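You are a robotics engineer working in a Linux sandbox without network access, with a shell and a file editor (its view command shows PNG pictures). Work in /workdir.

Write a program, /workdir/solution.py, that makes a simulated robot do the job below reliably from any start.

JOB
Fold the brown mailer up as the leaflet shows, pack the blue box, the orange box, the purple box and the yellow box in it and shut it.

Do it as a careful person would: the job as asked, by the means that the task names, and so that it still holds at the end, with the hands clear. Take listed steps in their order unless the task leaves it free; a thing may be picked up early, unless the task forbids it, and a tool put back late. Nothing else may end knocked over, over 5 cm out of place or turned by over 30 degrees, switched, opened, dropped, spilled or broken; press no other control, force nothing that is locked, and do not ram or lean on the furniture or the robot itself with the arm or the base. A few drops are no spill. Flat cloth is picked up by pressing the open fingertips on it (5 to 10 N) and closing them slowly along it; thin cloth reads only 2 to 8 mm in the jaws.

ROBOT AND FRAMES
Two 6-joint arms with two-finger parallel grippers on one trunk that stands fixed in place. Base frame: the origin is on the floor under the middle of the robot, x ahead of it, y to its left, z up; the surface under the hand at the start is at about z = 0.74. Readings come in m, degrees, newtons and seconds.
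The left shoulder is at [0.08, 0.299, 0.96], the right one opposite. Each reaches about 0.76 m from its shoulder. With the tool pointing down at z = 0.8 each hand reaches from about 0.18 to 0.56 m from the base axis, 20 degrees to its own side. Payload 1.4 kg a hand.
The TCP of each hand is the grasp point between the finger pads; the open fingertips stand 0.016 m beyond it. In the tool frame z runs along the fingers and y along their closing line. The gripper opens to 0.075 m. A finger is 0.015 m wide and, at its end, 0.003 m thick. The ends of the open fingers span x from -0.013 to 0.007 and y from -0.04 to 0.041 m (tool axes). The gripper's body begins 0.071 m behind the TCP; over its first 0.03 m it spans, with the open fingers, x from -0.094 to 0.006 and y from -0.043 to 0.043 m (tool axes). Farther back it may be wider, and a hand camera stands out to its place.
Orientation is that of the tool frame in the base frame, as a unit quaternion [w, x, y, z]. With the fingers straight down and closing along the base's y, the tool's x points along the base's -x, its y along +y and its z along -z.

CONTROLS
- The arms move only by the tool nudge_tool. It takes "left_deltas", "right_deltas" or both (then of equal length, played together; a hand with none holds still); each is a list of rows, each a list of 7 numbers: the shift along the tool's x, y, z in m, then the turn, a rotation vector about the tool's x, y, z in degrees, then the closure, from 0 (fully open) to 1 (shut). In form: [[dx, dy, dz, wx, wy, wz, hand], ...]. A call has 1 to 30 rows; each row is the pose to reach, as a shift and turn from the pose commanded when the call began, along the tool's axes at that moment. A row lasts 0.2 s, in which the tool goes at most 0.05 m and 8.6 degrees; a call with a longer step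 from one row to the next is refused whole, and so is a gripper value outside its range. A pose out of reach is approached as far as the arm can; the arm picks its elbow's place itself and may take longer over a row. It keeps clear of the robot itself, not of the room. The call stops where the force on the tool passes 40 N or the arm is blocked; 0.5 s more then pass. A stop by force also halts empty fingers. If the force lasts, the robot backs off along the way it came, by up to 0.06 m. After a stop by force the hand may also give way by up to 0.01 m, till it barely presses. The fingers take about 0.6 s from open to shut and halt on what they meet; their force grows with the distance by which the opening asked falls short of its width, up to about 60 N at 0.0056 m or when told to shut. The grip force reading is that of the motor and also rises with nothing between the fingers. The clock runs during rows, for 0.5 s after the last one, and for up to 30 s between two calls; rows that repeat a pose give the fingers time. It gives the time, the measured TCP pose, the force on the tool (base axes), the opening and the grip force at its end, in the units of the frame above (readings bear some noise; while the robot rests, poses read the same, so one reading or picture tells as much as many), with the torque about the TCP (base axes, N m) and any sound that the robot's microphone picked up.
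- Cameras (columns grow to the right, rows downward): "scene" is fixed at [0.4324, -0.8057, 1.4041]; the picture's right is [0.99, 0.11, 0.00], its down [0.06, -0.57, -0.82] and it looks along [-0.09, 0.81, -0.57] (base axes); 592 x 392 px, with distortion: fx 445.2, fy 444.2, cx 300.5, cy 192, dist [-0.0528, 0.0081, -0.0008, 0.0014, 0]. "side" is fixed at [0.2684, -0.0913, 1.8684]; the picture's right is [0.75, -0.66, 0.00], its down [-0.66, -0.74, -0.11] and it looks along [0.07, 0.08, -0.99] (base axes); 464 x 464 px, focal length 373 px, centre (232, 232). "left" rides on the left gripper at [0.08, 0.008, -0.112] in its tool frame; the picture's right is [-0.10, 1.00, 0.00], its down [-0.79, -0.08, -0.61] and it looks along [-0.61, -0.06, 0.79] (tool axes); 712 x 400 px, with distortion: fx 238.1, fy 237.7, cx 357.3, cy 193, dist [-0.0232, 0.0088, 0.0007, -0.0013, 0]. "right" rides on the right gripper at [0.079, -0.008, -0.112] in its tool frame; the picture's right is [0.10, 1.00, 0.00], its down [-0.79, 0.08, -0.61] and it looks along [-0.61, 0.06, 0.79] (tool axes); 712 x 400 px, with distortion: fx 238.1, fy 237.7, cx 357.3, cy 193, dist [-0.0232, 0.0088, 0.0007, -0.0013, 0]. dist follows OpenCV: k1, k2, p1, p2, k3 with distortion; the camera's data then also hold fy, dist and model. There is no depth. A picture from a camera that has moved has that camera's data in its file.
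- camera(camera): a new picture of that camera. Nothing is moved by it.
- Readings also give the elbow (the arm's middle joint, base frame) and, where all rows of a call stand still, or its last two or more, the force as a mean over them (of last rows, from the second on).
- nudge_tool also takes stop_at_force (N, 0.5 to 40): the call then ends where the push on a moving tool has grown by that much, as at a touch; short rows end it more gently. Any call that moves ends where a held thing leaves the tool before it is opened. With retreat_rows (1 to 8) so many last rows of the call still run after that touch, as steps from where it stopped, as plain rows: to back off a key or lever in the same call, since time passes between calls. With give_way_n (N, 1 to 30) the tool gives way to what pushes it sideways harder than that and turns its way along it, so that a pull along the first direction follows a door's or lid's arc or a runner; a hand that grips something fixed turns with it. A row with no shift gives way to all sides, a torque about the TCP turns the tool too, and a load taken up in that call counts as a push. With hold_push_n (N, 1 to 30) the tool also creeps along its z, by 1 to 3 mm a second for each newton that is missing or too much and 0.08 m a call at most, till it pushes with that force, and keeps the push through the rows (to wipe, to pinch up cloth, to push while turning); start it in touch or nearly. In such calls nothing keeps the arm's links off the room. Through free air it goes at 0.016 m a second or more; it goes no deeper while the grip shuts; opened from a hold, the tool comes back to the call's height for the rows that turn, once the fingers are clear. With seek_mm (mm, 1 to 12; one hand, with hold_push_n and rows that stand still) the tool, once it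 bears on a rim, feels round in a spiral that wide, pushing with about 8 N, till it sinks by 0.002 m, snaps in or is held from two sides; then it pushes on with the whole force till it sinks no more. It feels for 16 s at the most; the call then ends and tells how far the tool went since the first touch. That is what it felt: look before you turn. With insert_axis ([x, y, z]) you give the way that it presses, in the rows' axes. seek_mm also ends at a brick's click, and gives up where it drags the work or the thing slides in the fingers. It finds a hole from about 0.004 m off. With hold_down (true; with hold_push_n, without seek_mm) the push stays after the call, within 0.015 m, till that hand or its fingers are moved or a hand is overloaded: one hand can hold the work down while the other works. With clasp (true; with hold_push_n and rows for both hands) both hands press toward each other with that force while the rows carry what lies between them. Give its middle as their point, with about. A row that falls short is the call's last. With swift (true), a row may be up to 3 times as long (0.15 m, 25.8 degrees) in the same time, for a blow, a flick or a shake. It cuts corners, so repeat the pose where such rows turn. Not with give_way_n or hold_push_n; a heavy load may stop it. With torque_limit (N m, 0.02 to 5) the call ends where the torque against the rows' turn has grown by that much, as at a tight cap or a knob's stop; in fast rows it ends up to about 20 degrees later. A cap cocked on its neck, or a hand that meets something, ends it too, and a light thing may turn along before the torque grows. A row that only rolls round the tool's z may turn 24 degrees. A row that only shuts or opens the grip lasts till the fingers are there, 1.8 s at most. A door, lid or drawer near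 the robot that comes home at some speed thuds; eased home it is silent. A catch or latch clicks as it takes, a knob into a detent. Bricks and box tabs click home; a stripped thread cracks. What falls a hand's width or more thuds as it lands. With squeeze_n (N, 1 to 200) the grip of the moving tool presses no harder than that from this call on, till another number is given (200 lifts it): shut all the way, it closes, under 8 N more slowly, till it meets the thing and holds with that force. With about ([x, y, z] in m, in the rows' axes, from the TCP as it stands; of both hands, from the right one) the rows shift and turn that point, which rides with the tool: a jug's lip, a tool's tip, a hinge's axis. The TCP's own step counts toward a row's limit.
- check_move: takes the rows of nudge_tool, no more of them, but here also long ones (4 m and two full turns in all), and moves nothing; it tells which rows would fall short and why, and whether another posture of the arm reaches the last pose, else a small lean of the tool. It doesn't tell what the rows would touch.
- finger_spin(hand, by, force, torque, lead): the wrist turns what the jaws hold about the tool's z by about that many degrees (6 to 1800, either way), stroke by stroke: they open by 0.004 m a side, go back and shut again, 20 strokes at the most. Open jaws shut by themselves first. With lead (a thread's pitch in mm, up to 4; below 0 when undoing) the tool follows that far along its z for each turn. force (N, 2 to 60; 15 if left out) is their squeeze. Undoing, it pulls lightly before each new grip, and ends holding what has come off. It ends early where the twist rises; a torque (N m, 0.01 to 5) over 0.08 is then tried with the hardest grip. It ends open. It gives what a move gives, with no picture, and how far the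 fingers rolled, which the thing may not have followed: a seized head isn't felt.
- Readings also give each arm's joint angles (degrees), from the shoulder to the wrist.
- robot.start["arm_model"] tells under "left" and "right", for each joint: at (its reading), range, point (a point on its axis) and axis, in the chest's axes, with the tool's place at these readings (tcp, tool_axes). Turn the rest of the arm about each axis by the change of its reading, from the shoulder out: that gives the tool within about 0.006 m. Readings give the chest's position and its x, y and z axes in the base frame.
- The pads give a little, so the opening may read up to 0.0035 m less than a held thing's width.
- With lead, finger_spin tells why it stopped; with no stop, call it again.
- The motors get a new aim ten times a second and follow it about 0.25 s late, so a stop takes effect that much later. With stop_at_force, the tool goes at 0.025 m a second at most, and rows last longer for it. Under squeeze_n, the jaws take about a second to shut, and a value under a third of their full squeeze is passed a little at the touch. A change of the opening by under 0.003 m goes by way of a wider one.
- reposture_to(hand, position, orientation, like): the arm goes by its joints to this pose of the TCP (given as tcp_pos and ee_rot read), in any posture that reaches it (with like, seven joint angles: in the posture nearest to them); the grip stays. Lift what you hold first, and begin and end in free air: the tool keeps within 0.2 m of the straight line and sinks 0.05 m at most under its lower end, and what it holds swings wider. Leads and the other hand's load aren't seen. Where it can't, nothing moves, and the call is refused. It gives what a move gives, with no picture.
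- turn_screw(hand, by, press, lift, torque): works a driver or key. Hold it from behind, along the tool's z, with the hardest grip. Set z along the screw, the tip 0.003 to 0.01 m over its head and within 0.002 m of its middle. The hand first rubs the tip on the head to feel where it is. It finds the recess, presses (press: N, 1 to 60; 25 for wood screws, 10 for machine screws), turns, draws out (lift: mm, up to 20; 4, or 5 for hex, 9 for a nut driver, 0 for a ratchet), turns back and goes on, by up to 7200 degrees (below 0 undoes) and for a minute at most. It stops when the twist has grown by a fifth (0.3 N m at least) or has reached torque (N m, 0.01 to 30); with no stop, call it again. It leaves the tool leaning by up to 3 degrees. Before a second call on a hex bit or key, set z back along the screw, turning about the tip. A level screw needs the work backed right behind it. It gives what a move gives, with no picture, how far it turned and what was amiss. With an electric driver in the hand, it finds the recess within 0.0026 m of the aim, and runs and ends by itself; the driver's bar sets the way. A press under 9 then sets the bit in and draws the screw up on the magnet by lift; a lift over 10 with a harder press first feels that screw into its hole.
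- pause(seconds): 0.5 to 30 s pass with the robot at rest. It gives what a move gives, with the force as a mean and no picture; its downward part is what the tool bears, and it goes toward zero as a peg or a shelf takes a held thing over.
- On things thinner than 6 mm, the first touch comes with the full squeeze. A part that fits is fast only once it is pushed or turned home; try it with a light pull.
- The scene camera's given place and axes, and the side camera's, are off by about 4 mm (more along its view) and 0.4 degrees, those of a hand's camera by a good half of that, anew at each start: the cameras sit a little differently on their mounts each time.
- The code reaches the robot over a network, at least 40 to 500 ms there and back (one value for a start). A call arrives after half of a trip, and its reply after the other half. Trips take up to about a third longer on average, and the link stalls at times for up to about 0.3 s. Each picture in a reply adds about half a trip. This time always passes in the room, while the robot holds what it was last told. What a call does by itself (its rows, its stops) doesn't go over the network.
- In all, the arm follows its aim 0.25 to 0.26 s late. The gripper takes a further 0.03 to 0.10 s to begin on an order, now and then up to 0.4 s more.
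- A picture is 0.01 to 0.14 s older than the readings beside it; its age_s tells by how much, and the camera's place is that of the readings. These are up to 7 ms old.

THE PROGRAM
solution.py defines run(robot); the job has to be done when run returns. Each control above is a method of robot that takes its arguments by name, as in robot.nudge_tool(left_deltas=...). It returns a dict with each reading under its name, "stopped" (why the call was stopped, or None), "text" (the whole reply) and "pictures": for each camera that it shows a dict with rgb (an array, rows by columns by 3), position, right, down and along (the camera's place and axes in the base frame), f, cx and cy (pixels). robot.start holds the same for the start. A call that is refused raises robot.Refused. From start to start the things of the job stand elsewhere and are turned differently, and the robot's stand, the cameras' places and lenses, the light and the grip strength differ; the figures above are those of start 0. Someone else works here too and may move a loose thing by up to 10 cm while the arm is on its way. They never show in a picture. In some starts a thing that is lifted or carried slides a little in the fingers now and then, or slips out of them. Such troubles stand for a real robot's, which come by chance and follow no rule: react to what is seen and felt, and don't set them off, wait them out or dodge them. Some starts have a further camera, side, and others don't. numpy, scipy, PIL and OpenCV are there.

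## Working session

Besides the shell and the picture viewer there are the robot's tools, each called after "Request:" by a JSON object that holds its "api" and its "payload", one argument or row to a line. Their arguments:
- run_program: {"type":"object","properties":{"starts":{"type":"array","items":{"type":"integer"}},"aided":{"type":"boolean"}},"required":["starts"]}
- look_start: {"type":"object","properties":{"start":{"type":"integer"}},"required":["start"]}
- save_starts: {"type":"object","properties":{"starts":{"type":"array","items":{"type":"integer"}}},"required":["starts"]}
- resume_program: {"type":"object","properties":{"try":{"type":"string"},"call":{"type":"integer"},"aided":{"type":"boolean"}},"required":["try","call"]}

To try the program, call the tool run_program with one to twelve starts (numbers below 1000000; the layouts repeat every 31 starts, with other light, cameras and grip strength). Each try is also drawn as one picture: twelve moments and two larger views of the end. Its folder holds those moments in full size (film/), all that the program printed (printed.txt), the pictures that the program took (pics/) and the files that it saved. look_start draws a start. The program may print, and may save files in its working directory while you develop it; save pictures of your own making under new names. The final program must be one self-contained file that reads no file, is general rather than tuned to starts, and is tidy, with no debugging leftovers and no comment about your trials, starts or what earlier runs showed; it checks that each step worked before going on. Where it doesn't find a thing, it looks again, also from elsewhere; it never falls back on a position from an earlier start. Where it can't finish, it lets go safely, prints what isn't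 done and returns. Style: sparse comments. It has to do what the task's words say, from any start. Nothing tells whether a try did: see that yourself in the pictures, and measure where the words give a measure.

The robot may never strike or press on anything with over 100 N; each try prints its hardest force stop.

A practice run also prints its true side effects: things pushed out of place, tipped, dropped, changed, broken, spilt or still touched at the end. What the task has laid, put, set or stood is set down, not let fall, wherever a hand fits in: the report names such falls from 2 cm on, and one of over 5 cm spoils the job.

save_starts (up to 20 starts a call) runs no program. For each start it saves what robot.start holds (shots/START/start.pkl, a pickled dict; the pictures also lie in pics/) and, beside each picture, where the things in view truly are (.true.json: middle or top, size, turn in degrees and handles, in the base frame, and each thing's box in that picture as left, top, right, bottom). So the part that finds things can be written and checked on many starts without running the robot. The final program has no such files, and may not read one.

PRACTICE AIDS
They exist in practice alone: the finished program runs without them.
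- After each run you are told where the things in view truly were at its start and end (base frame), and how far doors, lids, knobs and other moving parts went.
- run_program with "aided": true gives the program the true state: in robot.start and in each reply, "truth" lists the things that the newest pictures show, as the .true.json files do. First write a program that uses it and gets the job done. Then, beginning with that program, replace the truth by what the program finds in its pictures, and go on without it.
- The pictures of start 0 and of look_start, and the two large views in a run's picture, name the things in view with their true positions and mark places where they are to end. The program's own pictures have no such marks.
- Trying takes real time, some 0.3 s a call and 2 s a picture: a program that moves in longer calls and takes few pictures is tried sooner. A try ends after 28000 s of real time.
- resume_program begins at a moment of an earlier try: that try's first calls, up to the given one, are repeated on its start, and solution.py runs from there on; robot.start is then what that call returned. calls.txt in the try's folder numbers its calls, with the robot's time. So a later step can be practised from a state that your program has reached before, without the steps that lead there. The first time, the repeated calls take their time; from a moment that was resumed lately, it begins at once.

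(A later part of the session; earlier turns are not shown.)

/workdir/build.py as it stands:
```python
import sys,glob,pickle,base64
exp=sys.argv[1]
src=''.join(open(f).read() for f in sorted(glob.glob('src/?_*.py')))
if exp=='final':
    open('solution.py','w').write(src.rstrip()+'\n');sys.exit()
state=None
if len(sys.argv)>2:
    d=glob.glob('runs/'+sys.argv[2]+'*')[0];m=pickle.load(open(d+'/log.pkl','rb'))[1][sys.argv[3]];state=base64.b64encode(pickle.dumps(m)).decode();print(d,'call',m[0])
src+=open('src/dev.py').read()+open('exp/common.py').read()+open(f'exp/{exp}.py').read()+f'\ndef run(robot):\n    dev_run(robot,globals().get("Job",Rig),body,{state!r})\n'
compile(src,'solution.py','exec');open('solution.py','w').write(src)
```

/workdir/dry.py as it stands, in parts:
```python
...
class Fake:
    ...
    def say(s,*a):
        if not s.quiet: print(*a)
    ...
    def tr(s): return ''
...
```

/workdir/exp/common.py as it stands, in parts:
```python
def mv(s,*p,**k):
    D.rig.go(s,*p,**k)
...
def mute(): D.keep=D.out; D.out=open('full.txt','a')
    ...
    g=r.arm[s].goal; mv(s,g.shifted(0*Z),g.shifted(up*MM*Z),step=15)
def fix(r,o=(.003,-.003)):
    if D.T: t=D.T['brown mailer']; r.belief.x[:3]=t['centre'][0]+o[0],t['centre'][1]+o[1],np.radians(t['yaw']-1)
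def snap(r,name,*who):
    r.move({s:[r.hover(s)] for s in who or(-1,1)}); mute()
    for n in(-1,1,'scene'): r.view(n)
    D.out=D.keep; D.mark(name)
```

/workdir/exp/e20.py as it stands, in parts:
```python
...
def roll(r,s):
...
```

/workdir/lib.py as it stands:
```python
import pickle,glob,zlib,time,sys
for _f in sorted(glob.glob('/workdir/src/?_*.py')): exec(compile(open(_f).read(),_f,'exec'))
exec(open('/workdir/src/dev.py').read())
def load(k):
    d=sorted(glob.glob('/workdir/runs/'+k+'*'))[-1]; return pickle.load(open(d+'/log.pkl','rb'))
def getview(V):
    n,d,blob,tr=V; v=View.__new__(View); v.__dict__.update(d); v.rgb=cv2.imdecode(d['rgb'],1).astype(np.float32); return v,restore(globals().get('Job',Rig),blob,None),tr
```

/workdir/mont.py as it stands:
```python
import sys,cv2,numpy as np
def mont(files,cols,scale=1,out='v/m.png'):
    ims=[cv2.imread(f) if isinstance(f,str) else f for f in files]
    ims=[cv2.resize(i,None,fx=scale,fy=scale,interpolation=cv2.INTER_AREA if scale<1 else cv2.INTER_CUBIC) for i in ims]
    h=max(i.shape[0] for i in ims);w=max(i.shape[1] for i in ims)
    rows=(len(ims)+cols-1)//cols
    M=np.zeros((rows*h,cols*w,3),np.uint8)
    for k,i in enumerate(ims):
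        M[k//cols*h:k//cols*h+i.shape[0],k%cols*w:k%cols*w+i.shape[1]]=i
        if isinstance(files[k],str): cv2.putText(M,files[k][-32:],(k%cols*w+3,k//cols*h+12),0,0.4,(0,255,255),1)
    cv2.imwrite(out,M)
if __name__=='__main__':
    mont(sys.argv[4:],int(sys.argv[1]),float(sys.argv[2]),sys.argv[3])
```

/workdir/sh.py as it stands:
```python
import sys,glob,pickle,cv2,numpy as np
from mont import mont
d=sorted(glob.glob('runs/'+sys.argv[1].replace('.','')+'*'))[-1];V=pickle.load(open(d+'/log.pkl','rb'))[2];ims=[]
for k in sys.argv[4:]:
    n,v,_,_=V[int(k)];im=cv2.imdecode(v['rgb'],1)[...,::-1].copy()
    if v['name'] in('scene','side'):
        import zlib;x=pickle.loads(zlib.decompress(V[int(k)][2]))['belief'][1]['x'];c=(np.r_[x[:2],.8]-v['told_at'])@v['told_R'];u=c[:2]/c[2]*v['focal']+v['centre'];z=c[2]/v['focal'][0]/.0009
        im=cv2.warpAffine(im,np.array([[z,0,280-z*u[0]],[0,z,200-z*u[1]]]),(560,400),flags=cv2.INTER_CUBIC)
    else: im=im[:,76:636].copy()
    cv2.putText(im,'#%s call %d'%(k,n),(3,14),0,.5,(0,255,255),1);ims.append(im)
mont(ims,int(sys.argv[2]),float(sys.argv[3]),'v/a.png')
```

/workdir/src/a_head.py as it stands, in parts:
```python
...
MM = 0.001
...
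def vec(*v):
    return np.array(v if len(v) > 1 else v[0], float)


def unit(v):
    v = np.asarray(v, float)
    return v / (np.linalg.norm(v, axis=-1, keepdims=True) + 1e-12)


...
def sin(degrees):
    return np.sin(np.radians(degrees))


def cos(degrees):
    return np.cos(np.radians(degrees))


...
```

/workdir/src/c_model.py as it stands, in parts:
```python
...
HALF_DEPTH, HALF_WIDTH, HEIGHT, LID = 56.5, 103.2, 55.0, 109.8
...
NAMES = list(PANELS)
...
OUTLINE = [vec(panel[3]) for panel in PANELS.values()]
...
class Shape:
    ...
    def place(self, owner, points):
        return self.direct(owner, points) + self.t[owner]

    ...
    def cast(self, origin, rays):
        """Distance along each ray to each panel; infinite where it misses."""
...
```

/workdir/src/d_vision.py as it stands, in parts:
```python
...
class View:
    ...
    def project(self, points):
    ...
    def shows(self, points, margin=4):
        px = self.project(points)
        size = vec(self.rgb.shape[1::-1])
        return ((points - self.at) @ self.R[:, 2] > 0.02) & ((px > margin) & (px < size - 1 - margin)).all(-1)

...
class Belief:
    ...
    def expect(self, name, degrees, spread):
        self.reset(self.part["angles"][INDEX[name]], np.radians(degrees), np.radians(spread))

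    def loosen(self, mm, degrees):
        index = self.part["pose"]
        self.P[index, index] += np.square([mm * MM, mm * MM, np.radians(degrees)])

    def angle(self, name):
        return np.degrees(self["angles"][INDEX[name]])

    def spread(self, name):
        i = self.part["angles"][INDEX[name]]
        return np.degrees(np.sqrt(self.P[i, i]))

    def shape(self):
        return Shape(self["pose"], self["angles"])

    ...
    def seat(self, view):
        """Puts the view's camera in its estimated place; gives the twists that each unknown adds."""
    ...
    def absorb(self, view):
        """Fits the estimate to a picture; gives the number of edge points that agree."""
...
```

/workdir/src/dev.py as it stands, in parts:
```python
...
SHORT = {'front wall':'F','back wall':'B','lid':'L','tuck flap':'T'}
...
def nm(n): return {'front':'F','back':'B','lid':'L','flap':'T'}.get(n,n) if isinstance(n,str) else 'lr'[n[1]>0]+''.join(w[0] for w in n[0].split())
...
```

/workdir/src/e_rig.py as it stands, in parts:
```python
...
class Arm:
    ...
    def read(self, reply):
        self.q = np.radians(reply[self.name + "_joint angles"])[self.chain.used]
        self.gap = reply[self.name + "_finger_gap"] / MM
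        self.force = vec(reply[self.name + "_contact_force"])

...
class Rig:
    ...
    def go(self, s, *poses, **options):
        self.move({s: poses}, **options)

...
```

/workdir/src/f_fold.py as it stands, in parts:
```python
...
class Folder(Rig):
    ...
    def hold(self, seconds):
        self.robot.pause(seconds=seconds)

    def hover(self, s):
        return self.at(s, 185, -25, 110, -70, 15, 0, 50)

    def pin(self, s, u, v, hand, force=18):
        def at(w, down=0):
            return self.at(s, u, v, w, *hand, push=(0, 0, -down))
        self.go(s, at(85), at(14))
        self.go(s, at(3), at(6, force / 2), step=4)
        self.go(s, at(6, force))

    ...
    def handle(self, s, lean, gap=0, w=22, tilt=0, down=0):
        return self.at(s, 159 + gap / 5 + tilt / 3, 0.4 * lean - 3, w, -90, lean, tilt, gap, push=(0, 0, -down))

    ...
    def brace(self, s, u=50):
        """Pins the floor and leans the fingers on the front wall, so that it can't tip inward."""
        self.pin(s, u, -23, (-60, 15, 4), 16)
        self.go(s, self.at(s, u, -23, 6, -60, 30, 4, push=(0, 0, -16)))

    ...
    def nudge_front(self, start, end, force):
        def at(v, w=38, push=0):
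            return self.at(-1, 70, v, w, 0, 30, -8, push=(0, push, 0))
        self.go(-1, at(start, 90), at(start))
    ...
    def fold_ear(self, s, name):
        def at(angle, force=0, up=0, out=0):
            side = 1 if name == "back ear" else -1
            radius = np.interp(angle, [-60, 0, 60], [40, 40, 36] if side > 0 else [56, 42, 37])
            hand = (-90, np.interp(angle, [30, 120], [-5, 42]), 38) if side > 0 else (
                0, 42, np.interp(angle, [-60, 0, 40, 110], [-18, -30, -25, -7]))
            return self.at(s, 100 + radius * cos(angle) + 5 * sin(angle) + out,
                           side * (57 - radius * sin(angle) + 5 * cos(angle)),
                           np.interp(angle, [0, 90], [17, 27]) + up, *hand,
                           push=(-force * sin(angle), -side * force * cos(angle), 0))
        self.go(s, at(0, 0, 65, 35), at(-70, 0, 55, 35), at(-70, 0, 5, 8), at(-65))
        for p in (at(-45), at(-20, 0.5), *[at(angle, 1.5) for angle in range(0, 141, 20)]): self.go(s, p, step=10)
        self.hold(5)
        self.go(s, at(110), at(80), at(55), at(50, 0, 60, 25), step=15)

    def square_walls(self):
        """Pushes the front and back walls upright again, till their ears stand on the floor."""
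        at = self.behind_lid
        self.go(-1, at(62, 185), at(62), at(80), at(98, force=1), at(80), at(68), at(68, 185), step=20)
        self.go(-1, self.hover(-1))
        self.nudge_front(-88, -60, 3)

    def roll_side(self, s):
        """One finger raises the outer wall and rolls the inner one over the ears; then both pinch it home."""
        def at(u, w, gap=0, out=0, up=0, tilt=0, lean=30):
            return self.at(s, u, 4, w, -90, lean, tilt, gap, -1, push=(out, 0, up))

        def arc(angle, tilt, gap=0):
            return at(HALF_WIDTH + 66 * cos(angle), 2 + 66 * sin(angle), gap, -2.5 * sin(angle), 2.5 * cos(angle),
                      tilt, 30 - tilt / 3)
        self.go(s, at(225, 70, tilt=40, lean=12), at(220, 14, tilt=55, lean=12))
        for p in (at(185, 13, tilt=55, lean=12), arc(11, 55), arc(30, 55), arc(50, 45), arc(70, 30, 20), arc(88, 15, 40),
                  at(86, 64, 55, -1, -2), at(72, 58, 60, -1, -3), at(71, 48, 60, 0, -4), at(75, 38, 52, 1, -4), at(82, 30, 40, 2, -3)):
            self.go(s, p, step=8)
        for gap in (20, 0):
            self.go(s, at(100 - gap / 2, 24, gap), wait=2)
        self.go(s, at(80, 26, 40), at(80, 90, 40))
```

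```bash
cd /workdir && ./lg 0 170
```

```text
unpin 1 M(0 6 1 y-5) B85 BL84 F96 lfe-43 li8 rbe-44 rfe-43
carry 0.395 -0.02 M(3 12 1 y-3) BL84 F96 lfe-43 li9 lt54 rfe-43 ri10 rt56
125 L(-185 -26 109.9)e(0 -1 0)F(-2 -5 -1)g50 R(185 -26 108.5)e(0 -1 -2)F(0 -4 -2)g50 
== mark moved 128 real 17
129 R(185 -24 109.0)e(0 1 -1)F(-1 1 0)g50 M(0 0 1 y1) 
brace -1 M(0 0 2 y1) B85 BL85 F81 lbe-44 lfe-42 li9 lt54 ri10 rt56
fold_ear 1 back ear M(0 -3 1 y0) B84 BL85 F81 lfe-43 lt54 rbe85 ri10 rt56
fold_ear 1 front ear M(0 -4 1 y0) B84 F81 lfe-42 lt54 rbe85 rfe88 ri10 rt56
160 R(184 -27 109.5)e(-1 -2 0)F(0 -3 0)g50 BL85 lbe-44 li9
== mark ears1 163 real 88
unpin -1 M(0 -4 2 y0) B84 BL85 F81 lfe-42 rfe88 ri10 rt56
165 L(-185 -24 110.3)e(0 1 0)F(0 1 -1)g50 li8 lt54 rbe85
brace 1 M(0 0 3 y1) tilt1 B84 BL85 F76 li8 lt54 rbe85 rfe88 ri10 rt56
fold_ear -1 back ear M(-2 -5 2 y4) B87 BL88 F76 lbe89 li9 lt54 lw29 rbe85 rfe88
fold_ear -1 front ear M(1 -2 1 y1) B87 BL88 F75 lfe83 li8 lt54 lw29 rbe85 rfe88
196 L(-185 -25 110.2)e(0 0 0)F(-1 -4 -1)g50 rt55
== mark ears-1 199 real 180
square_walls M(1 -1 1 y1) B92 BL93 F75 lfe83 lw29 rbe84 rfe88 ri9 rt55
206 L(-185 -26 109.3)e(0 -1 -1)F(-1 -4 0)g50 li8 lt54
== mark square 209 real 222
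210 L(-221 7 13.6)e(-1 3 0)F(2 -4 2)g0 
211 L(-185 2 10.3)e(0 -2 -3)F(-2 2 -2)g0 lbe89
212 L(-167 4 19.1)e(1 0 5)F(-2 3 -3)g0 lo3 lt59
213 L(-158 3 37.0)e(2 -1 2)F(-2 2 -2)g0 li10 lo12 lt71
214 L(-141 4 55.5)e(5 0 3)F(-2 2 -2)g0 li14 lt90
215 L(-120 5 67.7)e(6 1 4)F(-2 4 -1)g20 lo9 lt94
216 L(-104 5 69.0)e(1 1 1)F(-5 -2 -1)g40 M(0 1 1 y1) B84 BL84 lo7 lt90 lw74
217 L(-91 4 63.4)e(-5 0 -1)F(-3 -2 2)g54 B86 BL88 lt85 lw122
218 L(-77 -1 52.5)e(-5 -5 -5)F(-3 -2 2)g60 B82 BL84 li16 lo2 lt99 lw62
219 L(-82 -5 38.0)e(-11 -9 -10)F(0 1 3)g60 lo0 lt103
220 L(-92 -7 30.5)e(-17 -11 -7)F(1 -1 6)g52 lt107
221 L(-103 -3 27.6)e(-21 -7 -2)F(0 -1 6)g40 lt112 lw51
222 L(-111 -4 25.7)e(-21 -8 2)F(-4 -5 9)g24 lfe75 li-4 lo-3 lt141
223 L(-114 -4 26.9)e(-14 -8 3)F(-2 -6 12)g20 M(0 1 4 y1) tilt1 lfe72 li-18 lo-6 lt153 ro2
224 L(-84 5 90.1)e(-4 1 0)F(0 0 -3)g40 M(0 0 1 y1) lfe79 li1 lo1
225 L(-184 -25 109.2)e(1 0 -1)F(1 2 -1)g50 lt81
== mark rolled 228 real 260
== mark end 228 real 260
```

```bash
cd /workdir && grep -E "^(13[4-9]|14[0-4]|16[7-9]|17[0-9]|18[0-2]) " runs/056_start16/full.txt | cut -c1-120; python3 dry.py e24 .387 -0.039 -90 53 55 >/dev/null
```

```text
134 R(108 96 22.6)e(-4 1 6)F(0 0 2)g0 B83 BL82 rbe-44
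135 R(124 87 10.5)e(0 -2 -6)F(0 5 -1)g0 rbe-21
136 R(135 72 13.3)e(-1 -4 -4)F(-1 7 -3)g0 B84 rbe-3
137 R(140 55 13.7)e(0 -7 -3)F(-1 7 -2)g0 BL84 rbe21
138 R(137 55 17.5)e(-1 7 -2)F(1 9 -2)g0 M(0 -2 1 y1) ro2
139 R(131 34 17.5)e(-1 -3 -4)F(1 6 -3)g0 M(0 -4 1 y0) B91 BL91 rbe49 ro0
140 R(121 25 22.1)e(-2 -3 -2)F(1 5 -2)g0 rbe71 rfe-40
141 R(109 18 23.6)e(-2 -4 -2)F(0 3 -2)g0 rbe91
142 R(105 20 20.8)e(6 -1 -6)F(2 4 -3)g0 BL94 rbe96 rw5
143 R(87 25 26.6)e(1 1 0)F(0 1 2)g0 B89 BL91 rbe124 rw0
144 R(77 34 29.4)e(1 4 2)F(1 -2 1)g0 B85 BL86 rbe144
167 R(48 -27 2.9)e(-2 -4 -3)F(0 1 4)g0 
168 R(46 -28 3.6)e(-4 -5 -2)F(-1 2 11)g0 
169 R(48 -27 6.6)e(-2 -4 1)F(0 2 16)g0 F76
170 L(-114 98 24.9)e(-2 2 8)F(0 0 1)g0 lbe-37
171 L(-124 86 12.3)e(1 -2 -5)F(0 8 -2)g0 lbe-20
172 L(-135 72 14.9)e(1 -3 -2)F(0 8 -1)g0 lbe-5
173 L(-140 55 14.4)e(0 -7 -3)F(1 6 -2)g0 lbe18
174 L(-139 48 16.7)e(-1 0 -3)F(-2 8 -2)g0 M(-1 -2 2 y2) lbe20
175 L(-133 42 20.1)e(-1 6 -1)F(-2 7 -1)g0 M(-2 -6 1 y5) lbe22 lo2 lt59
176 L(-123 34 24.3)e(0 6 1)F(-2 4 0)g0 M(-3 -8 1 y6) B92 BL93 lbe43 lt54 lw2
177 L(-121 31 24.9)e(-10 8 -1)F(-5 4 -1)g0 lbe51 lw9
178 L(-119 32 24.7)e(-20 11 -2)F(-7 3 -1)g0 BL96 lbe56 lw25
179 L(-101 30 26.0)e(-14 7 -1)F(-3 1 2)g0 BL94 lbe118 lw60
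180 L(-90 39 27.1)e(-15 9 0)F(-4 -3 2)g0 M(-2 -5 2 y4) B82 BL83 lbe154 lw55
182 L(-154 31 78.2)e(-2 -1 -4)F(0 0 -2)g0 B87 BL88 lbe89 lw29
```

View /workdir/v/a.png

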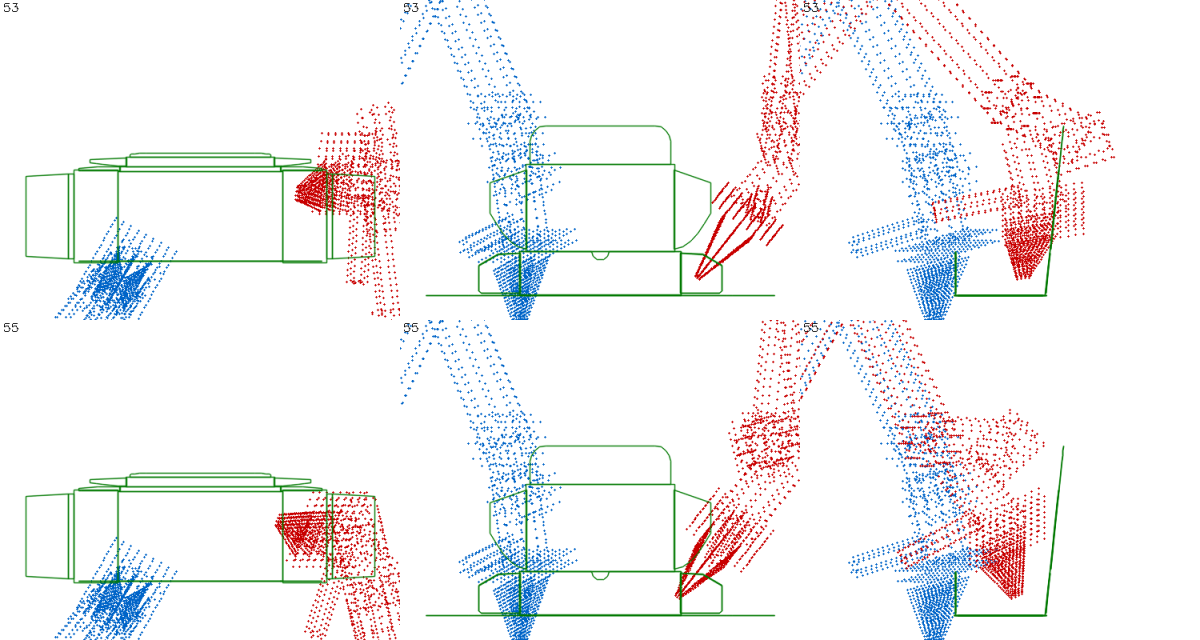

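```bash
cd /workdir && python3 - <<'E'
p='src/f_fold.py';s=open(p).read()
s=s.replace("self.pin(s, u, -23, (-60, 15, 4), 16)","self.pin(s, u, -20, (-65, 19, 4), 16)").replace("self.at(s, u, -23, 6, -60, 30, 4, push","self.at(s, u, -20, 6, -65, 29, 4, push")
s=s.replace("hand = (-90, np.interp(angle, [30, 120], [-5, 42]), 38) if side > 0 else (","hand = (-90, np.interp(angle, [10, 45, 80], [-3, 14, 42]), np.interp(angle, [-45, -10, 20, 60], [38, 29, 29, 38])) if side > 0 else (")
s=s.replace("np.interp(angle, [0, 90], [17, 27]) + up","np.interp(angle, [0, 90], [20 + 2 * side, 27]) + up")
s=s.replace("""        for p in (at(-45), at(-20, 0.5), *[at(angle, 1.5) for angle in range(0, 141, 20)]): self.go(s, p, step=10)
""","""        self.go(s, at(-45), at(-20, 0.5), *[at(angle, 1.5) for angle in range(0, 141, 20)], step=10)
""")
i=s.index("    def roll_side")
s=s[:i]+'''    def raise_outer(self, s):
        def at(angle, gap=0, force=0, up=0):
            return self.at(s, HALF_WIDTH + 55 * cos(angle) + 1, 6, 22 + 55 * sin(angle) + up, -90, 35, 0, gap,
                           push=(-force * sin(angle), 0, force * cos(angle)))
        self.go(s, self.handle(s, 35, 70, 80), self.handle(s, 35, 70))
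        self.go(s, at(0), wait=3)
        self.go(s, *[at(angle, 0, 2.5) for angle in range(15, 91, 15)], step=8)
        self.hold(3)
        self.go(s, at(65), at(45))
        self.go(s, at(45, 50), at(45, 50, up=50))

    def roll_side(self, s):
        """One finger rolls the inner wall over the ears while the other backs the outer wall; then they pinch."""
        def at(u, w, gap=0, tilt=0, out=0, up=0):
            return self.at(s, u, 4, w, -90, 36, tilt, gap, -1, push=(out, 0, up))
        self.go(s, at(175, 115, 45, 10), at(170, 75, 45, 22))
        for p in (at(140, 76, 45, 22, -1), at(110, 88, 45, 22, -2), at(85, 84, 45, 22, -2, -1), at(70, 70, 45, 22, -1.5, -3),
                  at(65, 58, 45, 18, 0, -4), at(67, 45, 42, 12, 1, -4), at(74, 33, 34, 6, 1, -4), at(84, 25, 23, 0, 0, -3)):
            self.go(s, p, step=8)
        self.go(s, at(100, 24, 0), wait=2)
        self.go(s, at(80, 26, 40), at(80, 90, 40))
'''
open(p,'w').write(s)
E
cat > exp/e25.py <<'E'
def body(r):
    E=r.belief.expect
    def q(f,*a): mute(); f(*a); D.out=D.keep; D.say(f.__name__,*a,full())
    if D.n<130:
        E('back',84,3); E('front',84,3)
        for s in(1,-1):
            s<0 and q(r.unpin,s); mv(s,r.hover(s)); fix(r,(0,0)); q(r.brace,-s)
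            for n in('back ear','front ear'): q(r.fold_ear,s,n); E((n,s),80,5)
        q(r.unpin,1); fix(r,(0,0)); q(r.pin_base,1); q(r.square_walls); E('back',91,3); E('front',90,3); snap(r,'square',-1); fix(r,(0,0))
        assert D.A['lfe']>60
    r.raise_outer(-1); snap(r,'outer',-1)
    r.roll_side(-1)
    for n in('outer','top','inner'): E((n,-1),90,5)
    snap(r,'rolled',-1)
E
cat >> exp/common.py <<'E'
def full():
    D.m0=99; return D.tr()+' '.join('%s%.0f'%kv for kv in sorted(getattr(D,'A0',{}).items()) if abs(kv[1]-LAST.get(kv[0],0))>2 and not LAST.update([kv]))
LAST={}
E
python3 dry.py e25 .40 -0.02 -93 | grep '^[0-9]';python3 build.py e25 056 moved
```

```text
3 pin:16 Lh:L 12
5 brace:90 LEAD0.93
7 fold_ear:157 Rh:rw 5
17 brace:90 chest 33
19 fold_ear:157 Lh:lw 5
29 square_walls:164 left MISS 5 q[-2. 71. 30. 86. 29. -9.]
32 nudge_front:143 arms 25
52 calls
runs/056_start16 call 128
```

```bash
cd /workdir && sed -i 's/self.at(-1, 70, v, w, 0, 30, -8/self.at(-1, 80, v, w, 0, 38, -8/; s/\[38, 29, 29, 38\]/[38, 31, 32, 39]/; s/at(62, 185), at(62), at(80)/at(66, 185), at(66), at(80)/' src/f_fold.py; python3 dry.py e25 .40 -0.02 -93 | grep '^[0-9]';python3 build.py e25 056 moved
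```

```text
3 pin:16 Lh:L 12
5 brace:90 LEAD0.93
7 fold_ear:157 Rh:rw 10
17 brace:90 chest 33
19 fold_ear:157 Lh:lw 10
29 square_walls:164 left MISS 5 q[-2. 71. 30. 86. 29. -9.]
52 calls
runs/056_start16 call 128
```

Request:
{"api": "resume_program", "payload": {
  "try": "056_start16",
  "call": 128,
  "aided": true
}}

```text
start 16: the program ran to its end; ended at 443 s after 41 calls; force stops 0; side effects: sm box is still touched; picture: runs/057_start16/film.png
truly, at the start (base frame, m): brown mailer middle [0.4, -0.049, 0.741], turned -89.0 degrees; blue box middle [0.457, 0.328, 0.757], turned 102.0 degrees; brown mailer inside top [0.404, -0.049, 0.743], turned -89.0 degrees; orange box middle [0.673, 0.11, 0.754], turned -122.0 degrees; purple box middle [0.667, -0.241, 0.754], turned -167.0 degrees; yellow box middle [0.552, -0.227, 0.751], turned 33.0 degrees; brown mailer right front ear middle [0.32, -0.175, 0.741], turned to -0.0 degrees (shut 90.0, open 0.0); brown mailer right outer wall middle [0.402, -0.18, 0.741], turned to 0.0 degrees (shut 90.0, open 0.0); brown mailer right wall top middle [0.403, -0.211, 0.741], turned to 0.0 degrees (shut 90.0, open 0.0); brown mailer front wall middle [0.316, -0.05, 0.741], turned to -0.0 degrees (shut 90.0, open 0.0); brown mailer right inner wall middle [0.403, -0.241, 0.741], turned to 0.0 degrees (shut 90.0, open 0.0); brown mailer right back ear middle [0.485, -0.172, 0.741], turned to 0.0 degrees (shut 90.0, open 0.0); brown mailer back wall middle [0.484, -0.047, 0.741], turned to -0.0 degrees (shut 90.0, open 0.0); brown mailer left front ear middle [0.315, 0.074, 0.741], turned to -0.0 degrees (shut 90.0, open 0.0); brown mailer left outer wall middle [0.398, 0.082, 0.741],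 turned to -0.0 degrees (shut 90.0, open 0.0); brown mailer right lid wing middle [0.57, -0.158, 0.741], turned to 0.0 degrees (shut 90.0, open 0.0)
truly, at the end (base frame, m): brown mailer middle [0.406, -0.023, 0.741], turned -93.0 degrees; blue box middle [0.457, 0.328, 0.757], turned 103.0 degrees; brown mailer inside top [0.41, -0.023, 0.743], turned -93.0 degrees; orange box middle [0.679, 0.102, 0.754], turned -107.0 degrees; purple box middle [0.667, -0.241, 0.754], turned -167.0 degrees; yellow box middle [0.552, -0.227, 0.751], turned 33.0 degrees; brown mailer front wall middle [0.351, -0.02, 0.769], turned to 92.4 degrees (shut 90.0, open 0.0); brown mailer right front ear middle [0.371, -0.121, 0.767], turned to 91.1 degrees (shut 90.0, open 0.0); brown mailer back wall middle [0.461, -0.026, 0.769], turned to 92.4 degrees (shut 90.0, open 0.0); brown mailer right back ear middle [0.432, -0.127, 0.767], turned to 83.0 degrees (shut 90.0, open 0.0); brown mailer left inner wall middle [0.414, 0.152, 0.771], turned to 8.6 degrees (shut 90.0, open 0.0); brown mailer right outer wall middle [0.4, -0.154, 0.742], turned to 0.1 degrees (shut 90.0, open 0.0); brown mailer left lid wing middle [0.461, 0.087, 0.852], turned to 0.7 degrees (shut 90.0, open 0.0); brown mailer lid middle [0.457, -0.025, 0.851], turned to 1.3 degrees (shut 90.0, open 0.0); brown mailer left front ear middle [0.34, 0.099, 0.768], turned to -40.9 degrees (shut 90.0, open 0.0); brown mailer left wall top middle [0.413, 0.137, 0.744], turned to 53.9 degrees (shut 90.0, open 0.0)
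truly, parts that move: brown mailer right front ear turns from 90 (shut) to 0 (open) degrees: -0 at the start, -43.4 to 155.6 on the way, 91.1 at the end; brown mailer right outer wall turns from 90 (shut) to 0 (open) degrees: 0 at the start, 0 to 2.4 on the way, 0.1 at the end; brown mailer right wall top turns from 90 (shut) to 0 (open) degrees: 0 at the start, 0 to 92.5 on the way, 55.5 at the end; brown mailer front wall turns from 90 (shut) to 0 (open) degrees: -0 at the start, -0 to 95.7 on the way, 92.4 at the end; brown mailer right inner wall turns from 90 (shut) to 0 (open) degrees: 0 at the start, 0 to 16.4 on the way, 9.5 at the end; brown mailer right back ear turns from 90 (shut) to 0 (open) degrees: 0 at the start, -44.5 to 142.3 on the way, 83 at the end; brown mailer back wall turns from 90 (shut) to 0 (open) degrees: -0 at the start, -0 to 92.4 on the way, 92.4 at the end; brown mailer left front ear turns from 90 (shut) to 0 (open) degrees: -0 at the start, -43.4 to -0 on the way, -40.9 at the end
```

```bash
cd /workdir && ./lg 0 170
```

```text
129 R(185 -25 108.9)e(0 0 -1)F(0 -4 0)g50 M(3 12 1 y-3) BL84 F96 lfe-43 li9 lt54 rfe-43 ri10 rt56
brace -1 M(0 0 1 y1) B85 BL84 F82 lbe-44 lfe-43 li9 lt54 rfe-43 ri10 rt56
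fold_ear 1 back ear M(0 0 1 y1) B83 BL82 rbe83
fold_ear 1 front ear M(0 0 1 y1) rfe91
unpin -1 M(0 0 1 y1) 
143 L(-184 -28 108.0)e(1 -3 -2)F(0 0 -1)g50 
brace 1 M(0 0 2 y1) 
fold_ear -1 back ear M(0 -1 1 y1) lbe87
fold_ear -1 front ear M(0 -1 1 y1) 
unpin 1 M(0 -1 2 y1) 
pin_base 1 M(0 0 1 y1) 
square_walls M(0 0 1 y1) B92 BL94 F92
166 L(-185 -28 109.6)e(0 -3 0)F(0 -1 -1)g50 
== mark square 169 real 211
EXC AssertionError() [('body', 941)]
== mark end 169 real 211
```

```bash
cd /workdir && grep -E "^(13[89]|14[01]|15[2-5]) " runs/057_start16/full.txt | cut -c1-120; cat lib.py; python3 - <<'E'
from lib import *
log=pickle.load(open('runs/057_start16/log.pkl','rb'))[0]
for n,name,kw,r,a,x in log:
    if n in(138,152): prev=r; pa=a; print([ (t['name'],t.get('centre'),t.get('now')) for t in r['truth'] if 'ear' in t['name']], r['right_tcp_pos' if n<150 else 'left_tcp_pos'])
    if n in(139,153):
        k=list(kw)[0]; print(n,k,len(kw[k])); print(np.round(vec(kw[k])[:12]*[1e3,1e3,1e3,1,1,1,1]).astype(int).T)
E
```

```text
138 R(120 -113 16.6)e(0 -3 -1)F(1 -1 2)g0 
139 R(72 -35 26.3)e(-3 -5 -1)F(1 2 0)g0 rfe155
141 R(153 -32 81.9)e(0 -1 -1)F(-2 0 -3)g0 rfe91
152 L(-119 -110 17.6)e(0 0 0)F(-2 -2 2)g0 lfe-42
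153 L(-71 -39 24.3)e(3 -10 -3)F(1 3 -1)g0 
155 L(-153 -30 82.6)e(0 1 0)F(0 -1 -2)g0 
import pickle,glob,zlib,time,sys
for _f in sorted(glob.glob('/workdir/src/?_*.py')): exec(compile(open(_f).read(),_f,'exec'))
exec(open('/workdir/src/dev.py').read())
def load(k):
    d=sorted(glob.glob('/workdir/runs/'+k+'*'))[-1]; return pickle.load(open(d+'/log.pkl','rb'))
def getview(V):
    n,d,blob,tr=V; v=View.__new__(View); v.__dict__.update(d); v.rgb=cv2.imdecode(d['rgb'],1).astype(np.float32); return v,restore(globals().get('Job',Rig),blob,None),tr
[('brown mailer right front ear', [0.324, -0.137, 0.765], -43.2), ('brown mailer left front ear', [0.336, 0.099, 0.765], -43.3), ('brown mailer left back ear', [0.49, 0.091, 0.765], -44.1)] [0.281, -0.1418, 0.7667]
139 right_deltas 22
[[ 11  18  21  25  28  29  30  30  24  23  19  16]
 [  1  -4 -11 -18 -26 -38 -50 -58 -66 -74 -78 -84]
 [ -6  -9  -9 -10 -10  -9  -8  -7  -6  -4   0   3]
 [  0   1   3   4   6   8  10  12  11  10   8   7]
 [  0   0   0   0   0   1   1   1  -1  -1  -1  -2]
 [ -1  -2  -3  -4  -5  -7  -8  -9  -9  -8  -7  -6]
 [  1   1   1   1   1   1   1   1   1   1   1   1]]
[('brown mailer left front ear', [0.335, 0.099, 0.765], -41.6), ('brown mailer right front ear', [0.366, -0.12, 0.771], 91.1), ('brown mailer right back ear', [0.436, -0.127, 0.77], 83.1)] [0.3014, 0.1157, 0.7645]
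153 left_deltas 22
[[ 10  17  21  24  28  29  30  30  26  24  22  18]
 [  0   4  11  19  28  39  51  59  65  73  74  78]
 [ -5  -9  -9 -10 -10 -10  -9  -9  -7  -6   0   5]
 [ -1  -2  -3  -5  -6  -8 -10 -12 -10  -9  -8  -6]
 [  0   0   0   0   0   0   1   1   0  -1  -1  -2]
 [  1   2   3   4   6   7   9  10   9   8   6   6]
 [  1   1   1   1   1   1   1   1   1   1   1   1]]
```

```bash
cd /workdir && cat > ev.py <<'E'
from lib import *
from mont import mont
def overlay(v,B):
    im=np.ascontiguousarray(v.rgb[...,::-1].astype(np.uint8)); B.seat(v); sh=B.shape()
    for n,o in enumerate(OUTLINE):
        P=sh.place(n,np.c_[o,0*o[:,0]+1.5]*MM); P=np.vstack([np.linspace(a,b,12) for a,b in zip(P,np.roll(P,-1,0))])
        ok=v.shows(P)&(sh.cast(v.at,unit(P-v.at)).min(0)>np.linalg.norm(P-v.at,axis=1)-.004)
        for p in v.project(P)[ok]: cv2.circle(im,tuple((p*8).astype(int)),7,(255,0,255),-1,cv2.LINE_AA,3)
    return im
if __name__=='__main__':
    L=load(sys.argv[1]); ims=[]
    for i in map(int,sys.argv[2:]):
        v,r,tr=getview(L[2][i]); B=r.belief; B.loosen(5,2)
        A={}
        for l in L[0]:
            if l[0]<=L[2][i][0]:
                for t in l[3]['truth']:
                    if 'now' in t: A[SHORT[t['name'][13:]]]=t['now']
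                    if t['name']=='brown mailer': M=t
        for n in NAMES[1:]: B.expect(n,A.get(nm(n),B.angle(n)),4)
        k=B.absorb(v); print(i,v.name,k,(B.x[:2]-M['centre'][:2])*1000,np.degrees(B.x[2])-M['yaw'],' '.join('%s%+.0f(%.0f)'%(nm(n),B.angle(n)-A.get(nm(n),0),B.spread(n)) for n in NAMES[1:] if B.spread(n)<3))
        ims.append(overlay(v,B))
    mont(ims,2,.9,'v/a.png')
E
python3 ev.py 056 0 1 4 6
```

```text
0 left 297 [ 1.9 -1.8] -0.22919103817612552 F-1(1) B+1(1) L-2(1) lfe+0(1) lo+0(1) lt+1(3) li-0(3) rfe+1(1) ro-0(1) rw+0(1)
1 right 319 [ 2.5 -1.4] -0.1874262122488517 F-0(1) B+1(1) L-1(2) lfe+0(1) lo-0(1) lw-2(1) rfe+0(1) rbe+1(2) ro-0(1) rt-0(3) ri+0(3) rw+2(2)
4 right 302 [ 4.  -1.9] -0.5366606069665636 F-2(2) B-0(1) L+2(2) lfe+1(1) lo-1(1) lw-0(2) ro-0(1) rt-1(3) ri+0(3) rw+2(2)
6 left 224 [ 2.8 -1.8] -0.0022132846960261077 F-1(0) B+0(1) L+0(2) lo+1(1) lt-0(3) li-1(3) lw+1(1) ro+2(3) rw-2(2)
```

View /workdir/v/a.png

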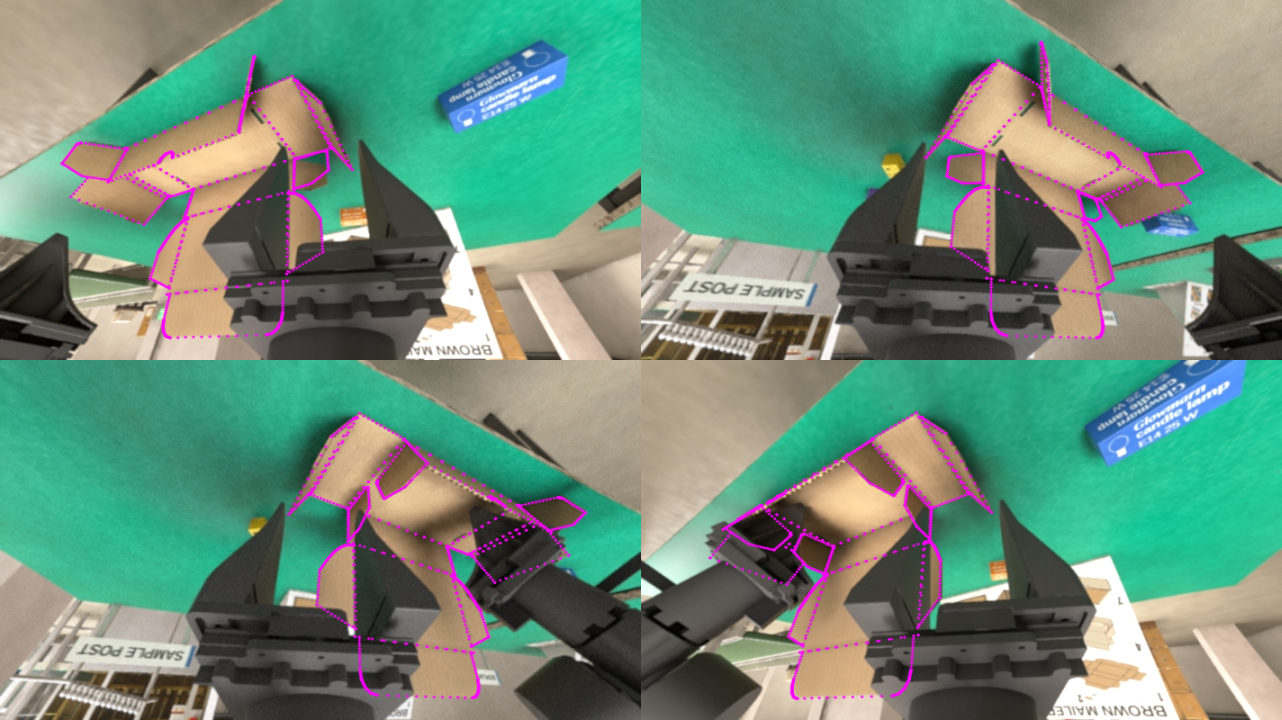

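```bash
cd /workdir && sed -i 's/def fix(r,o=(.003,-.003))/def fix(r,o=(.0025,-.0018))/; s/t\[.yaw.\]-1)/t["yaw"]-.2)/' exp/common.py && sed -i 's/\[56, 42, 37\]/[46, 36, 36]/' src/f_fold.py && python3 - <<'E'
p='/workdir/exp/e25.py';s=open(p).read().replace(",(0,0))",")")
i=s.index("    if D.n<130");j=s.index("        q(r.unpin,1); fix")
s=s[:i]+"    if D.n<170:\n        fix(r); q(r.unpin,1); q(r.ease_lid); q(r.brace,1); q(r.fold_ear,-1,'front ear')\n"+s[j:]
s=s.replace("q(r.unpin,1); q(r.ease_lid)","q(r.ease_lid); q(r.unpin,1)")
open(p,'w').write(s)
E
python3 build.py e25 057 square
```

```text
runs/057_start16 call 169
```

Request:
{"api": "resume_program", "payload": {
  "try": "057_start16",
  "call": 169,
  "aided": true
}}

```text
start 16: the program ran to its end; ended at 516 s after 24 calls; force stops 0; side effects: sm box is still touched; picture: runs/058_start16/film.png
truly, at the start (base frame, m): brown mailer middle [0.4, -0.049, 0.741], turned -89.0 degrees; blue box middle [0.457, 0.328, 0.757], turned 102.0 degrees; brown mailer inside top [0.404, -0.049, 0.743], turned -89.0 degrees; orange box middle [0.673, 0.11, 0.754], turned -122.0 degrees; purple box middle [0.667, -0.241, 0.754], turned -167.0 degrees; yellow box middle [0.552, -0.227, 0.751], turned 33.0 degrees; brown mailer right front ear middle [0.32, -0.175, 0.741], turned to -0.0 degrees (shut 90.0, open 0.0); brown mailer right outer wall middle [0.402, -0.18, 0.741], turned to 0.0 degrees (shut 90.0, open 0.0); brown mailer right wall top middle [0.403, -0.211, 0.741], turned to 0.0 degrees (shut 90.0, open 0.0); brown mailer front wall middle [0.316, -0.05, 0.741], turned to -0.0 degrees (shut 90.0, open 0.0); brown mailer right inner wall middle [0.403, -0.241, 0.741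], turned to 0.0 degrees (shut 90.0, open 0.0); brown mailer right back ear middle [0.485, -0.172, 0.741], turned to 0.0 degrees (shut 90.0, open 0.0); brown mailer back wall middle [0.484, -0.047, 0.741], turned to -0.0 degrees (shut 90.0, open 0.0); brown mailer left front ear middle [0.315, 0.074, 0.741], turned to -0.0 degrees (shut 90.0, open 0.0); brown mailer left outer wall middle [0.398, 0.082, 0.741], turned to -0.0 degrees (shut 90.0, open 0.0); brown mailer right lid wing middle [0.57, -0.158, 0.741], turned to 0.0 degrees (shut 90.0, open 0.0)
truly, at the end (base frame, m): brown mailer middle [0.406, -0.023, 0.741], turned -93.0 degrees; blue box middle [0.457, 0.328, 0.757], turned 103.0 degrees; brown mailer inside top [0.41, -0.023, 0.743], turned -93.0 degrees; orange box middle [0.679, 0.102, 0.754], turned -107.0 degrees; purple box middle [0.667, -0.241, 0.754], turned -167.0 degrees; yellow box middle [0.552, -0.227, 0.751], turned 33.0 degrees; brown mailer front wall middle [0.351, -0.02, 0.769], turned to 92.4 degrees (shut 90.0, open 0.0); brown mailer right front ear middle [0.371, -0.121, 0.767], turned to 91.0 degrees (shut 90.0, open 0.0); brown mailer back wall middle [0.461, -0.026, 0.769], turned to 92.4 degrees (shut 90.0, open 0.0); brown mailer right back ear middle [0.432, -0.127, 0.767], turned to 83.0 degrees (shut 90.0, open 0.0); brown mailer left inner wall middle [0.414, 0.152, 0.771], turned to 8.5 degrees (shut 90.0, open 0.0); brown mailer right outer wall middle [0.4, -0.154, 0.742], turned to 0.1 degrees (shut 90.0, open 0.0); brown mailer left lid wing middle [0.461, 0.086, 0.852], turned to 0.7 degrees (shut 90.0, open 0.0); brown mailer lid middle [0.456, -0.025, 0.851], turned to 1.4 degrees (shut 90.0, open 0.0); brown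 mailer left wall top middle [0.413, 0.137, 0.744], turned to 53.8 degrees (shut 90.0, open 0.0); brown mailer right wall top middle [0.398, -0.183, 0.744], turned to 55.4 degrees (shut 90.0, open 0.0)
truly, parts that move: brown mailer right front ear turns from 90 (shut) to 0 (open) degrees: -0 at the start, -43.2 to 155.6 on the way, 91 at the end; brown mailer right outer wall turns from 90 (shut) to 0 (open) degrees: 0 at the start, 0 to 0.9 on the way, 0.1 at the end; brown mailer right wall top turns from 90 (shut) to 0 (open) degrees: 0 at the start, 0 to 92.5 on the way, 55.4 at the end; brown mailer front wall turns from 90 (shut) to 0 (open) degrees: -0 at the start, -0 to 95.6 on the way, 92.4 at the end; brown mailer right inner wall turns from 90 (shut) to 0 (open) degrees: 0 at the start, 0 to 16.4 on the way, 9.4 at the end; brown mailer right back ear turns from 90 (shut) to 0 (open) degrees: 0 at the start, -42.5 to 142.3 on the way, 83 at the end; brown mailer back wall turns from 90 (shut) to 0 (open) degrees: -0 at the start, -0 to 92.4 on the way, 92.4 at the end; brown mailer left front ear turns from 90 (shut) to 0 (open) degrees: -0 at the start, -43.3 to 150.1 on the way, 87.8 at the end
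```

```bash
cd /workdir && ./lg 0 170
```

```text
ease_lid M(-2 -3 1 y0) B78 BL78 F92 lfe-41 li9 lt54 rbe83 rfe91 rt56
unpin 1 M(-2 -3 1 y0) 
brace 1 M(-2 -3 1 y0) F84 ri9
fold_ear -1 front ear M(-2 -3 1 y0) lbe87 lfe88
unpin 1 M(-2 -3 1 y0) 
pin_base 1 M(-2 -3 1 y0) 
square_walls M(-2 -3 1 y0) B92 BL94 F92
190 L(-186 -25 108.8)e(-1 0 -1)F(-1 -3 -2)g50 
== mark square 193 real 84
EXC KeyError('lfe') [('body', 938)]
== mark end 193 real 84
```

```bash
cd /workdir && sed -i '/assert/d' exp/e25.py && sed -i 's/m=np.r_\[s.rig.local(vec(t\[.centre.\]))/m=np.r_[s.rig.local(vec(t["centre"])+BIAS)/; s/^FING={}/FING={}; BIAS=vec(.0025,-.0018,0)/' src/dev.py && python3 build.py e25 058 square
```

```text
runs/058_start16 call 193
```

Request:
{"api": "resume_program", "payload": {
  "try": "058_start16",
  "call": 193,
  "aided": true
}}

```text
start 16: the program ran to its end; ended at 556 s after 25 calls; force stops 0; side effects: sm box is still touched; picture: runs/059_start16/film.png
truly, at the start (base frame, m): brown mailer middle [0.4, -0.049, 0.741], turned -89.0 degrees; blue box middle [0.457, 0.328, 0.757], turned 102.0 degrees; brown mailer inside top [0.404, -0.049, 0.743], turned -89.0 degrees; orange box middle [0.673, 0.11, 0.754], turned -122.0 degrees; purple box middle [0.667, -0.241, 0.754], turned -167.0 degrees; yellow box middle [0.552, -0.227, 0.751], turned 33.0 degrees; brown mailer right front ear middle [0.32, -0.175, 0.741], turned to -0.0 degrees (shut 90.0, open 0.0); brown mailer right outer wall middle [0.402, -0.18, 0.741], turned to 0.0 degrees (shut 90.0, open 0.0); brown mailer right wall top middle [0.403, -0.211, 0.741], turned to 0.0 degrees (shut 90.0, open 0.0); brown mailer front wall middle [0.316, -0.05, 0.741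], turned to -0.0 degrees (shut 90.0, open 0.0); brown mailer right inner wall middle [0.403, -0.241, 0.741], turned to 0.0 degrees (shut 90.0, open 0.0); brown mailer right back ear middle [0.485, -0.172, 0.741], turned to 0.0 degrees (shut 90.0, open 0.0); brown mailer back wall middle [0.484, -0.047, 0.741], turned to -0.0 degrees (shut 90.0, open 0.0); brown mailer left front ear middle [0.315, 0.074, 0.741], turned to -0.0 degrees (shut 90.0, open 0.0); brown mailer left outer wall middle [0.398, 0.082, 0.741], turned to -0.0 degrees (shut 90.0, open 0.0); brown mailer right lid wing middle [0.57, -0.158, 0.741], turned to 0.0 degrees (shut 90.0, open 0.0)
truly, at the end (base frame, m): brown mailer middle [0.405, -0.023, 0.741], turned -93.0 degrees; blue box middle [0.457, 0.328, 0.757], turned 103.0 degrees; brown mailer inside top [0.409, -0.023, 0.743], turned -93.0 degrees; orange box middle [0.679, 0.102, 0.754], turned -107.0 degrees; purple box middle [0.667, -0.241, 0.754], turned -167.0 degrees; yellow box middle [0.552, -0.227, 0.751], turned 33.0 degrees; brown mailer front wall middle [0.349, -0.021, 0.769], turned to 91.1 degrees (shut 90.0, open 0.0); brown mailer right front ear middle [0.37, -0.121, 0.767], turned to 91.0 degrees (shut 90.0, open 0.0); brown mailer back wall middle [0.461, -0.026, 0.769], turned to 91.1 degrees (shut 90.0, open 0.0); brown mailer right back ear middle [0.432, -0.128, 0.767], turned to 82.9 degrees (shut 90.0, open 0.0); brown mailer right outer wall middle [0.4, -0.154, 0.742], turned to 0.1 degrees (shut 90.0, open 0.0); brown mailer left lid wing middle [0.464, 0.086, 0.853], turned to 0.3 degrees (shut 90.0, open 0.0); brown mailer left wall top middle [0.41, 0.077, 0.798], turned to 69.4 degrees (shut 90.0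, open 0.0); brown mailer lid middle [0.459, -0.026, 0.851], turned to 0.8 degrees (shut 90.0, open 0.0); brown mailer right wall top middle [0.398, -0.183, 0.744], turned to 55.4 degrees (shut 90.0, open 0.0); brown mailer left outer wall middle [0.41, 0.08, 0.769], turned to 89.9 degrees (shut 90.0, open 0.0)
truly, parts that move: brown mailer right front ear turns from 90 (shut) to 0 (open) degrees: -0 at the start, -0 to 91.1 on the way, 91 at the end; brown mailer right outer wall turns from 90 (shut) to 0 (open) degrees: 0 at the start, 0 to 0.1 on the way, 0.1 at the end; brown mailer right wall top turns from 90 (shut) to 0 (open) degrees: 0 at the start, 0 to 55.5 on the way, 55.4 at the end; brown mailer front wall turns from 90 (shut) to 0 (open) degrees: -0 at the start, -0 to 92.4 on the way, 91.1 at the end; brown mailer right inner wall turns from 90 (shut) to 0 (open) degrees: 0 at the start, 0 to 9.4 on the way, 9.4 at the end; brown mailer right back ear turns from 90 (shut) to 0 (open) degrees: 0 at the start, 0 to 83 on the way, 82.9 at the end; brown mailer back wall turns from 90 (shut) to 0 (open) degrees: -0 at the start, -0 to 92.4 on the way, 91.1 at the end; brown mailer left front ear turns from 90 (shut) to 0 (open) degrees: -0 at the start, -40.9 to 150.1 on the way, 89.5 at the end
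```

```bash
cd /workdir && ./lg 0 170
```

```text
194 L(-173 9 21.7)e(0 -2 0)F(1 0 2)g70 M(0 0 1 y0) B91 F92 lbe87 lfe88 li8 lt54 rbe83 rfe91
195 L(-161 7 22.2)e(-2 1 0)F(0 1 2)g2 li14 lt75
196 L(-104 7 75.9)e(0 1 -1)F(-5 0 0)g2 BL92 lbe90 lfe90 li-2 lo90 lt2
198 L(-144 6 60.9)e(0 0 0)F(1 0 2)g2 lbe87 li7 lo47 lt36
199 L(-143 6 111.7)e(0 0 1)F(-1 -1 -2)g50 lt29
200 L(-184 -26 110.6)e(1 -1 1)F(0 -4 -1)g50 
== mark outer 203 real 29
204 L(-170 2 74.0)e(0 -2 -1)F(1 -1 2)g45 
205 L(-137 5 79.8)e(3 1 4)F(-2 -2 0)g45 lo57 lt33
206 L(-103 3 92.0)e(7 -1 4)F(-1 1 -3)g45 lo76 lt39
207 L(-79 3 87.2)e(6 -1 3)F(-1 -3 1)g45 lbe89 lo86 lt46
208 L(-68 2 68.8)e(2 -2 -1)F(-2 -4 1)g45 li13 lt70
209 L(-67 3 61.5)e(-2 -1 4)F(-4 -5 8)g45 li18 lt76
210 L(-72 1 40.0)e(-5 -3 -5)F(0 -1 2)g42 li36 lt92
211 L(-76 0 29.7)e(-2 -4 -3)F(-1 -1 4)g34 li46 lo89 lt98
212 L(-84 0 24.8)e(0 -4 0)F(-4 -3 6)g22 li63
213 L(-97 0 23.7)e(3 -4 0)F(1 0 2)g9 li110 lt70
214 L(-80 4 89.5)e(0 0 0)F(-1 0 -1)g40 
215 L(-183 -26 109.5)e(2 -1 -1)F(-2 -3 -1)g50 rt55
== mark rolled 218 real 57
== mark end 218 real 57
```

```bash
cd /workdir && python3 - <<'E'
from lib import *
for n,name,kw,r,a,x in load('059')[0]:
    if n==213: print(r['text'][-700:], [k for k in r if k[:4] not in('left','righ')])
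    if n in(213,215,218): print([(t['name'][13:],t['now'],t['centre']) for t in r['truth'] if 'left' in t['name'] and 'wall' in t['name']])
E
python3 sh.py 059 2 0.9 3 5
```

```text
t_wrist_torque: [0.1, 0.19, 0.15]
left_finger_gap: 0.0089
left_finger_force: 22.5
left_joint angles: [37.6, 30.7, 0.0, 120.2, 0.3, 109.8, 27.2]
left_elbow: [0.1828, 0.2059, 1.1869]
right_tcp_pos: [0.3874, -0.0542, 0.76]
right_ee_rot: [0.241, 0.021, 0.969, 0.041]
right_contact_force: [1.1, 0.4, 15.1]
right_mean force: [0.39, 0.63, 14.03]
right_wrist_torque: [-0.1, -0.03, 0.0]
right_finger_gap: 0.0297
right_finger_force: 0.1
right_joint angles: [38.8, 33.8, 0.0, 117.2, 3.9, 103.9, 38.2]
right_elbow: [0.19, -0.1949, 1.179]
left joints allow a turn about the tool's z of: [40.0, -90.0]
chest position: [-0.0003, 0.0001, 0.9599]
chest axes: [[1.0, 0.0, 0.0003], [0.0, 1.0, 0.0], [-0.0003, 0.0, 1.0]] ['stopped', 'text', 'time_s', 'chest position', 'chest axes', 'truth']
[('left inner wall', 110.4, [0.41, 0.074, 0.772]), ('left outer wall', 90.0, [0.41, 0.08, 0.769]), ('left wall top', 69.6, [0.41, 0.077, 0.798])]
[('left wall top', 69.4, [0.41, 0.077, 0.798]), ('left outer wall', 89.9, [0.41, 0.08, 0.769])]
[('left wall top', 69.4, [0.41, 0.077, 0.798]), ('left outer wall', 89.9, [0.41, 0.08, 0.769])]
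```

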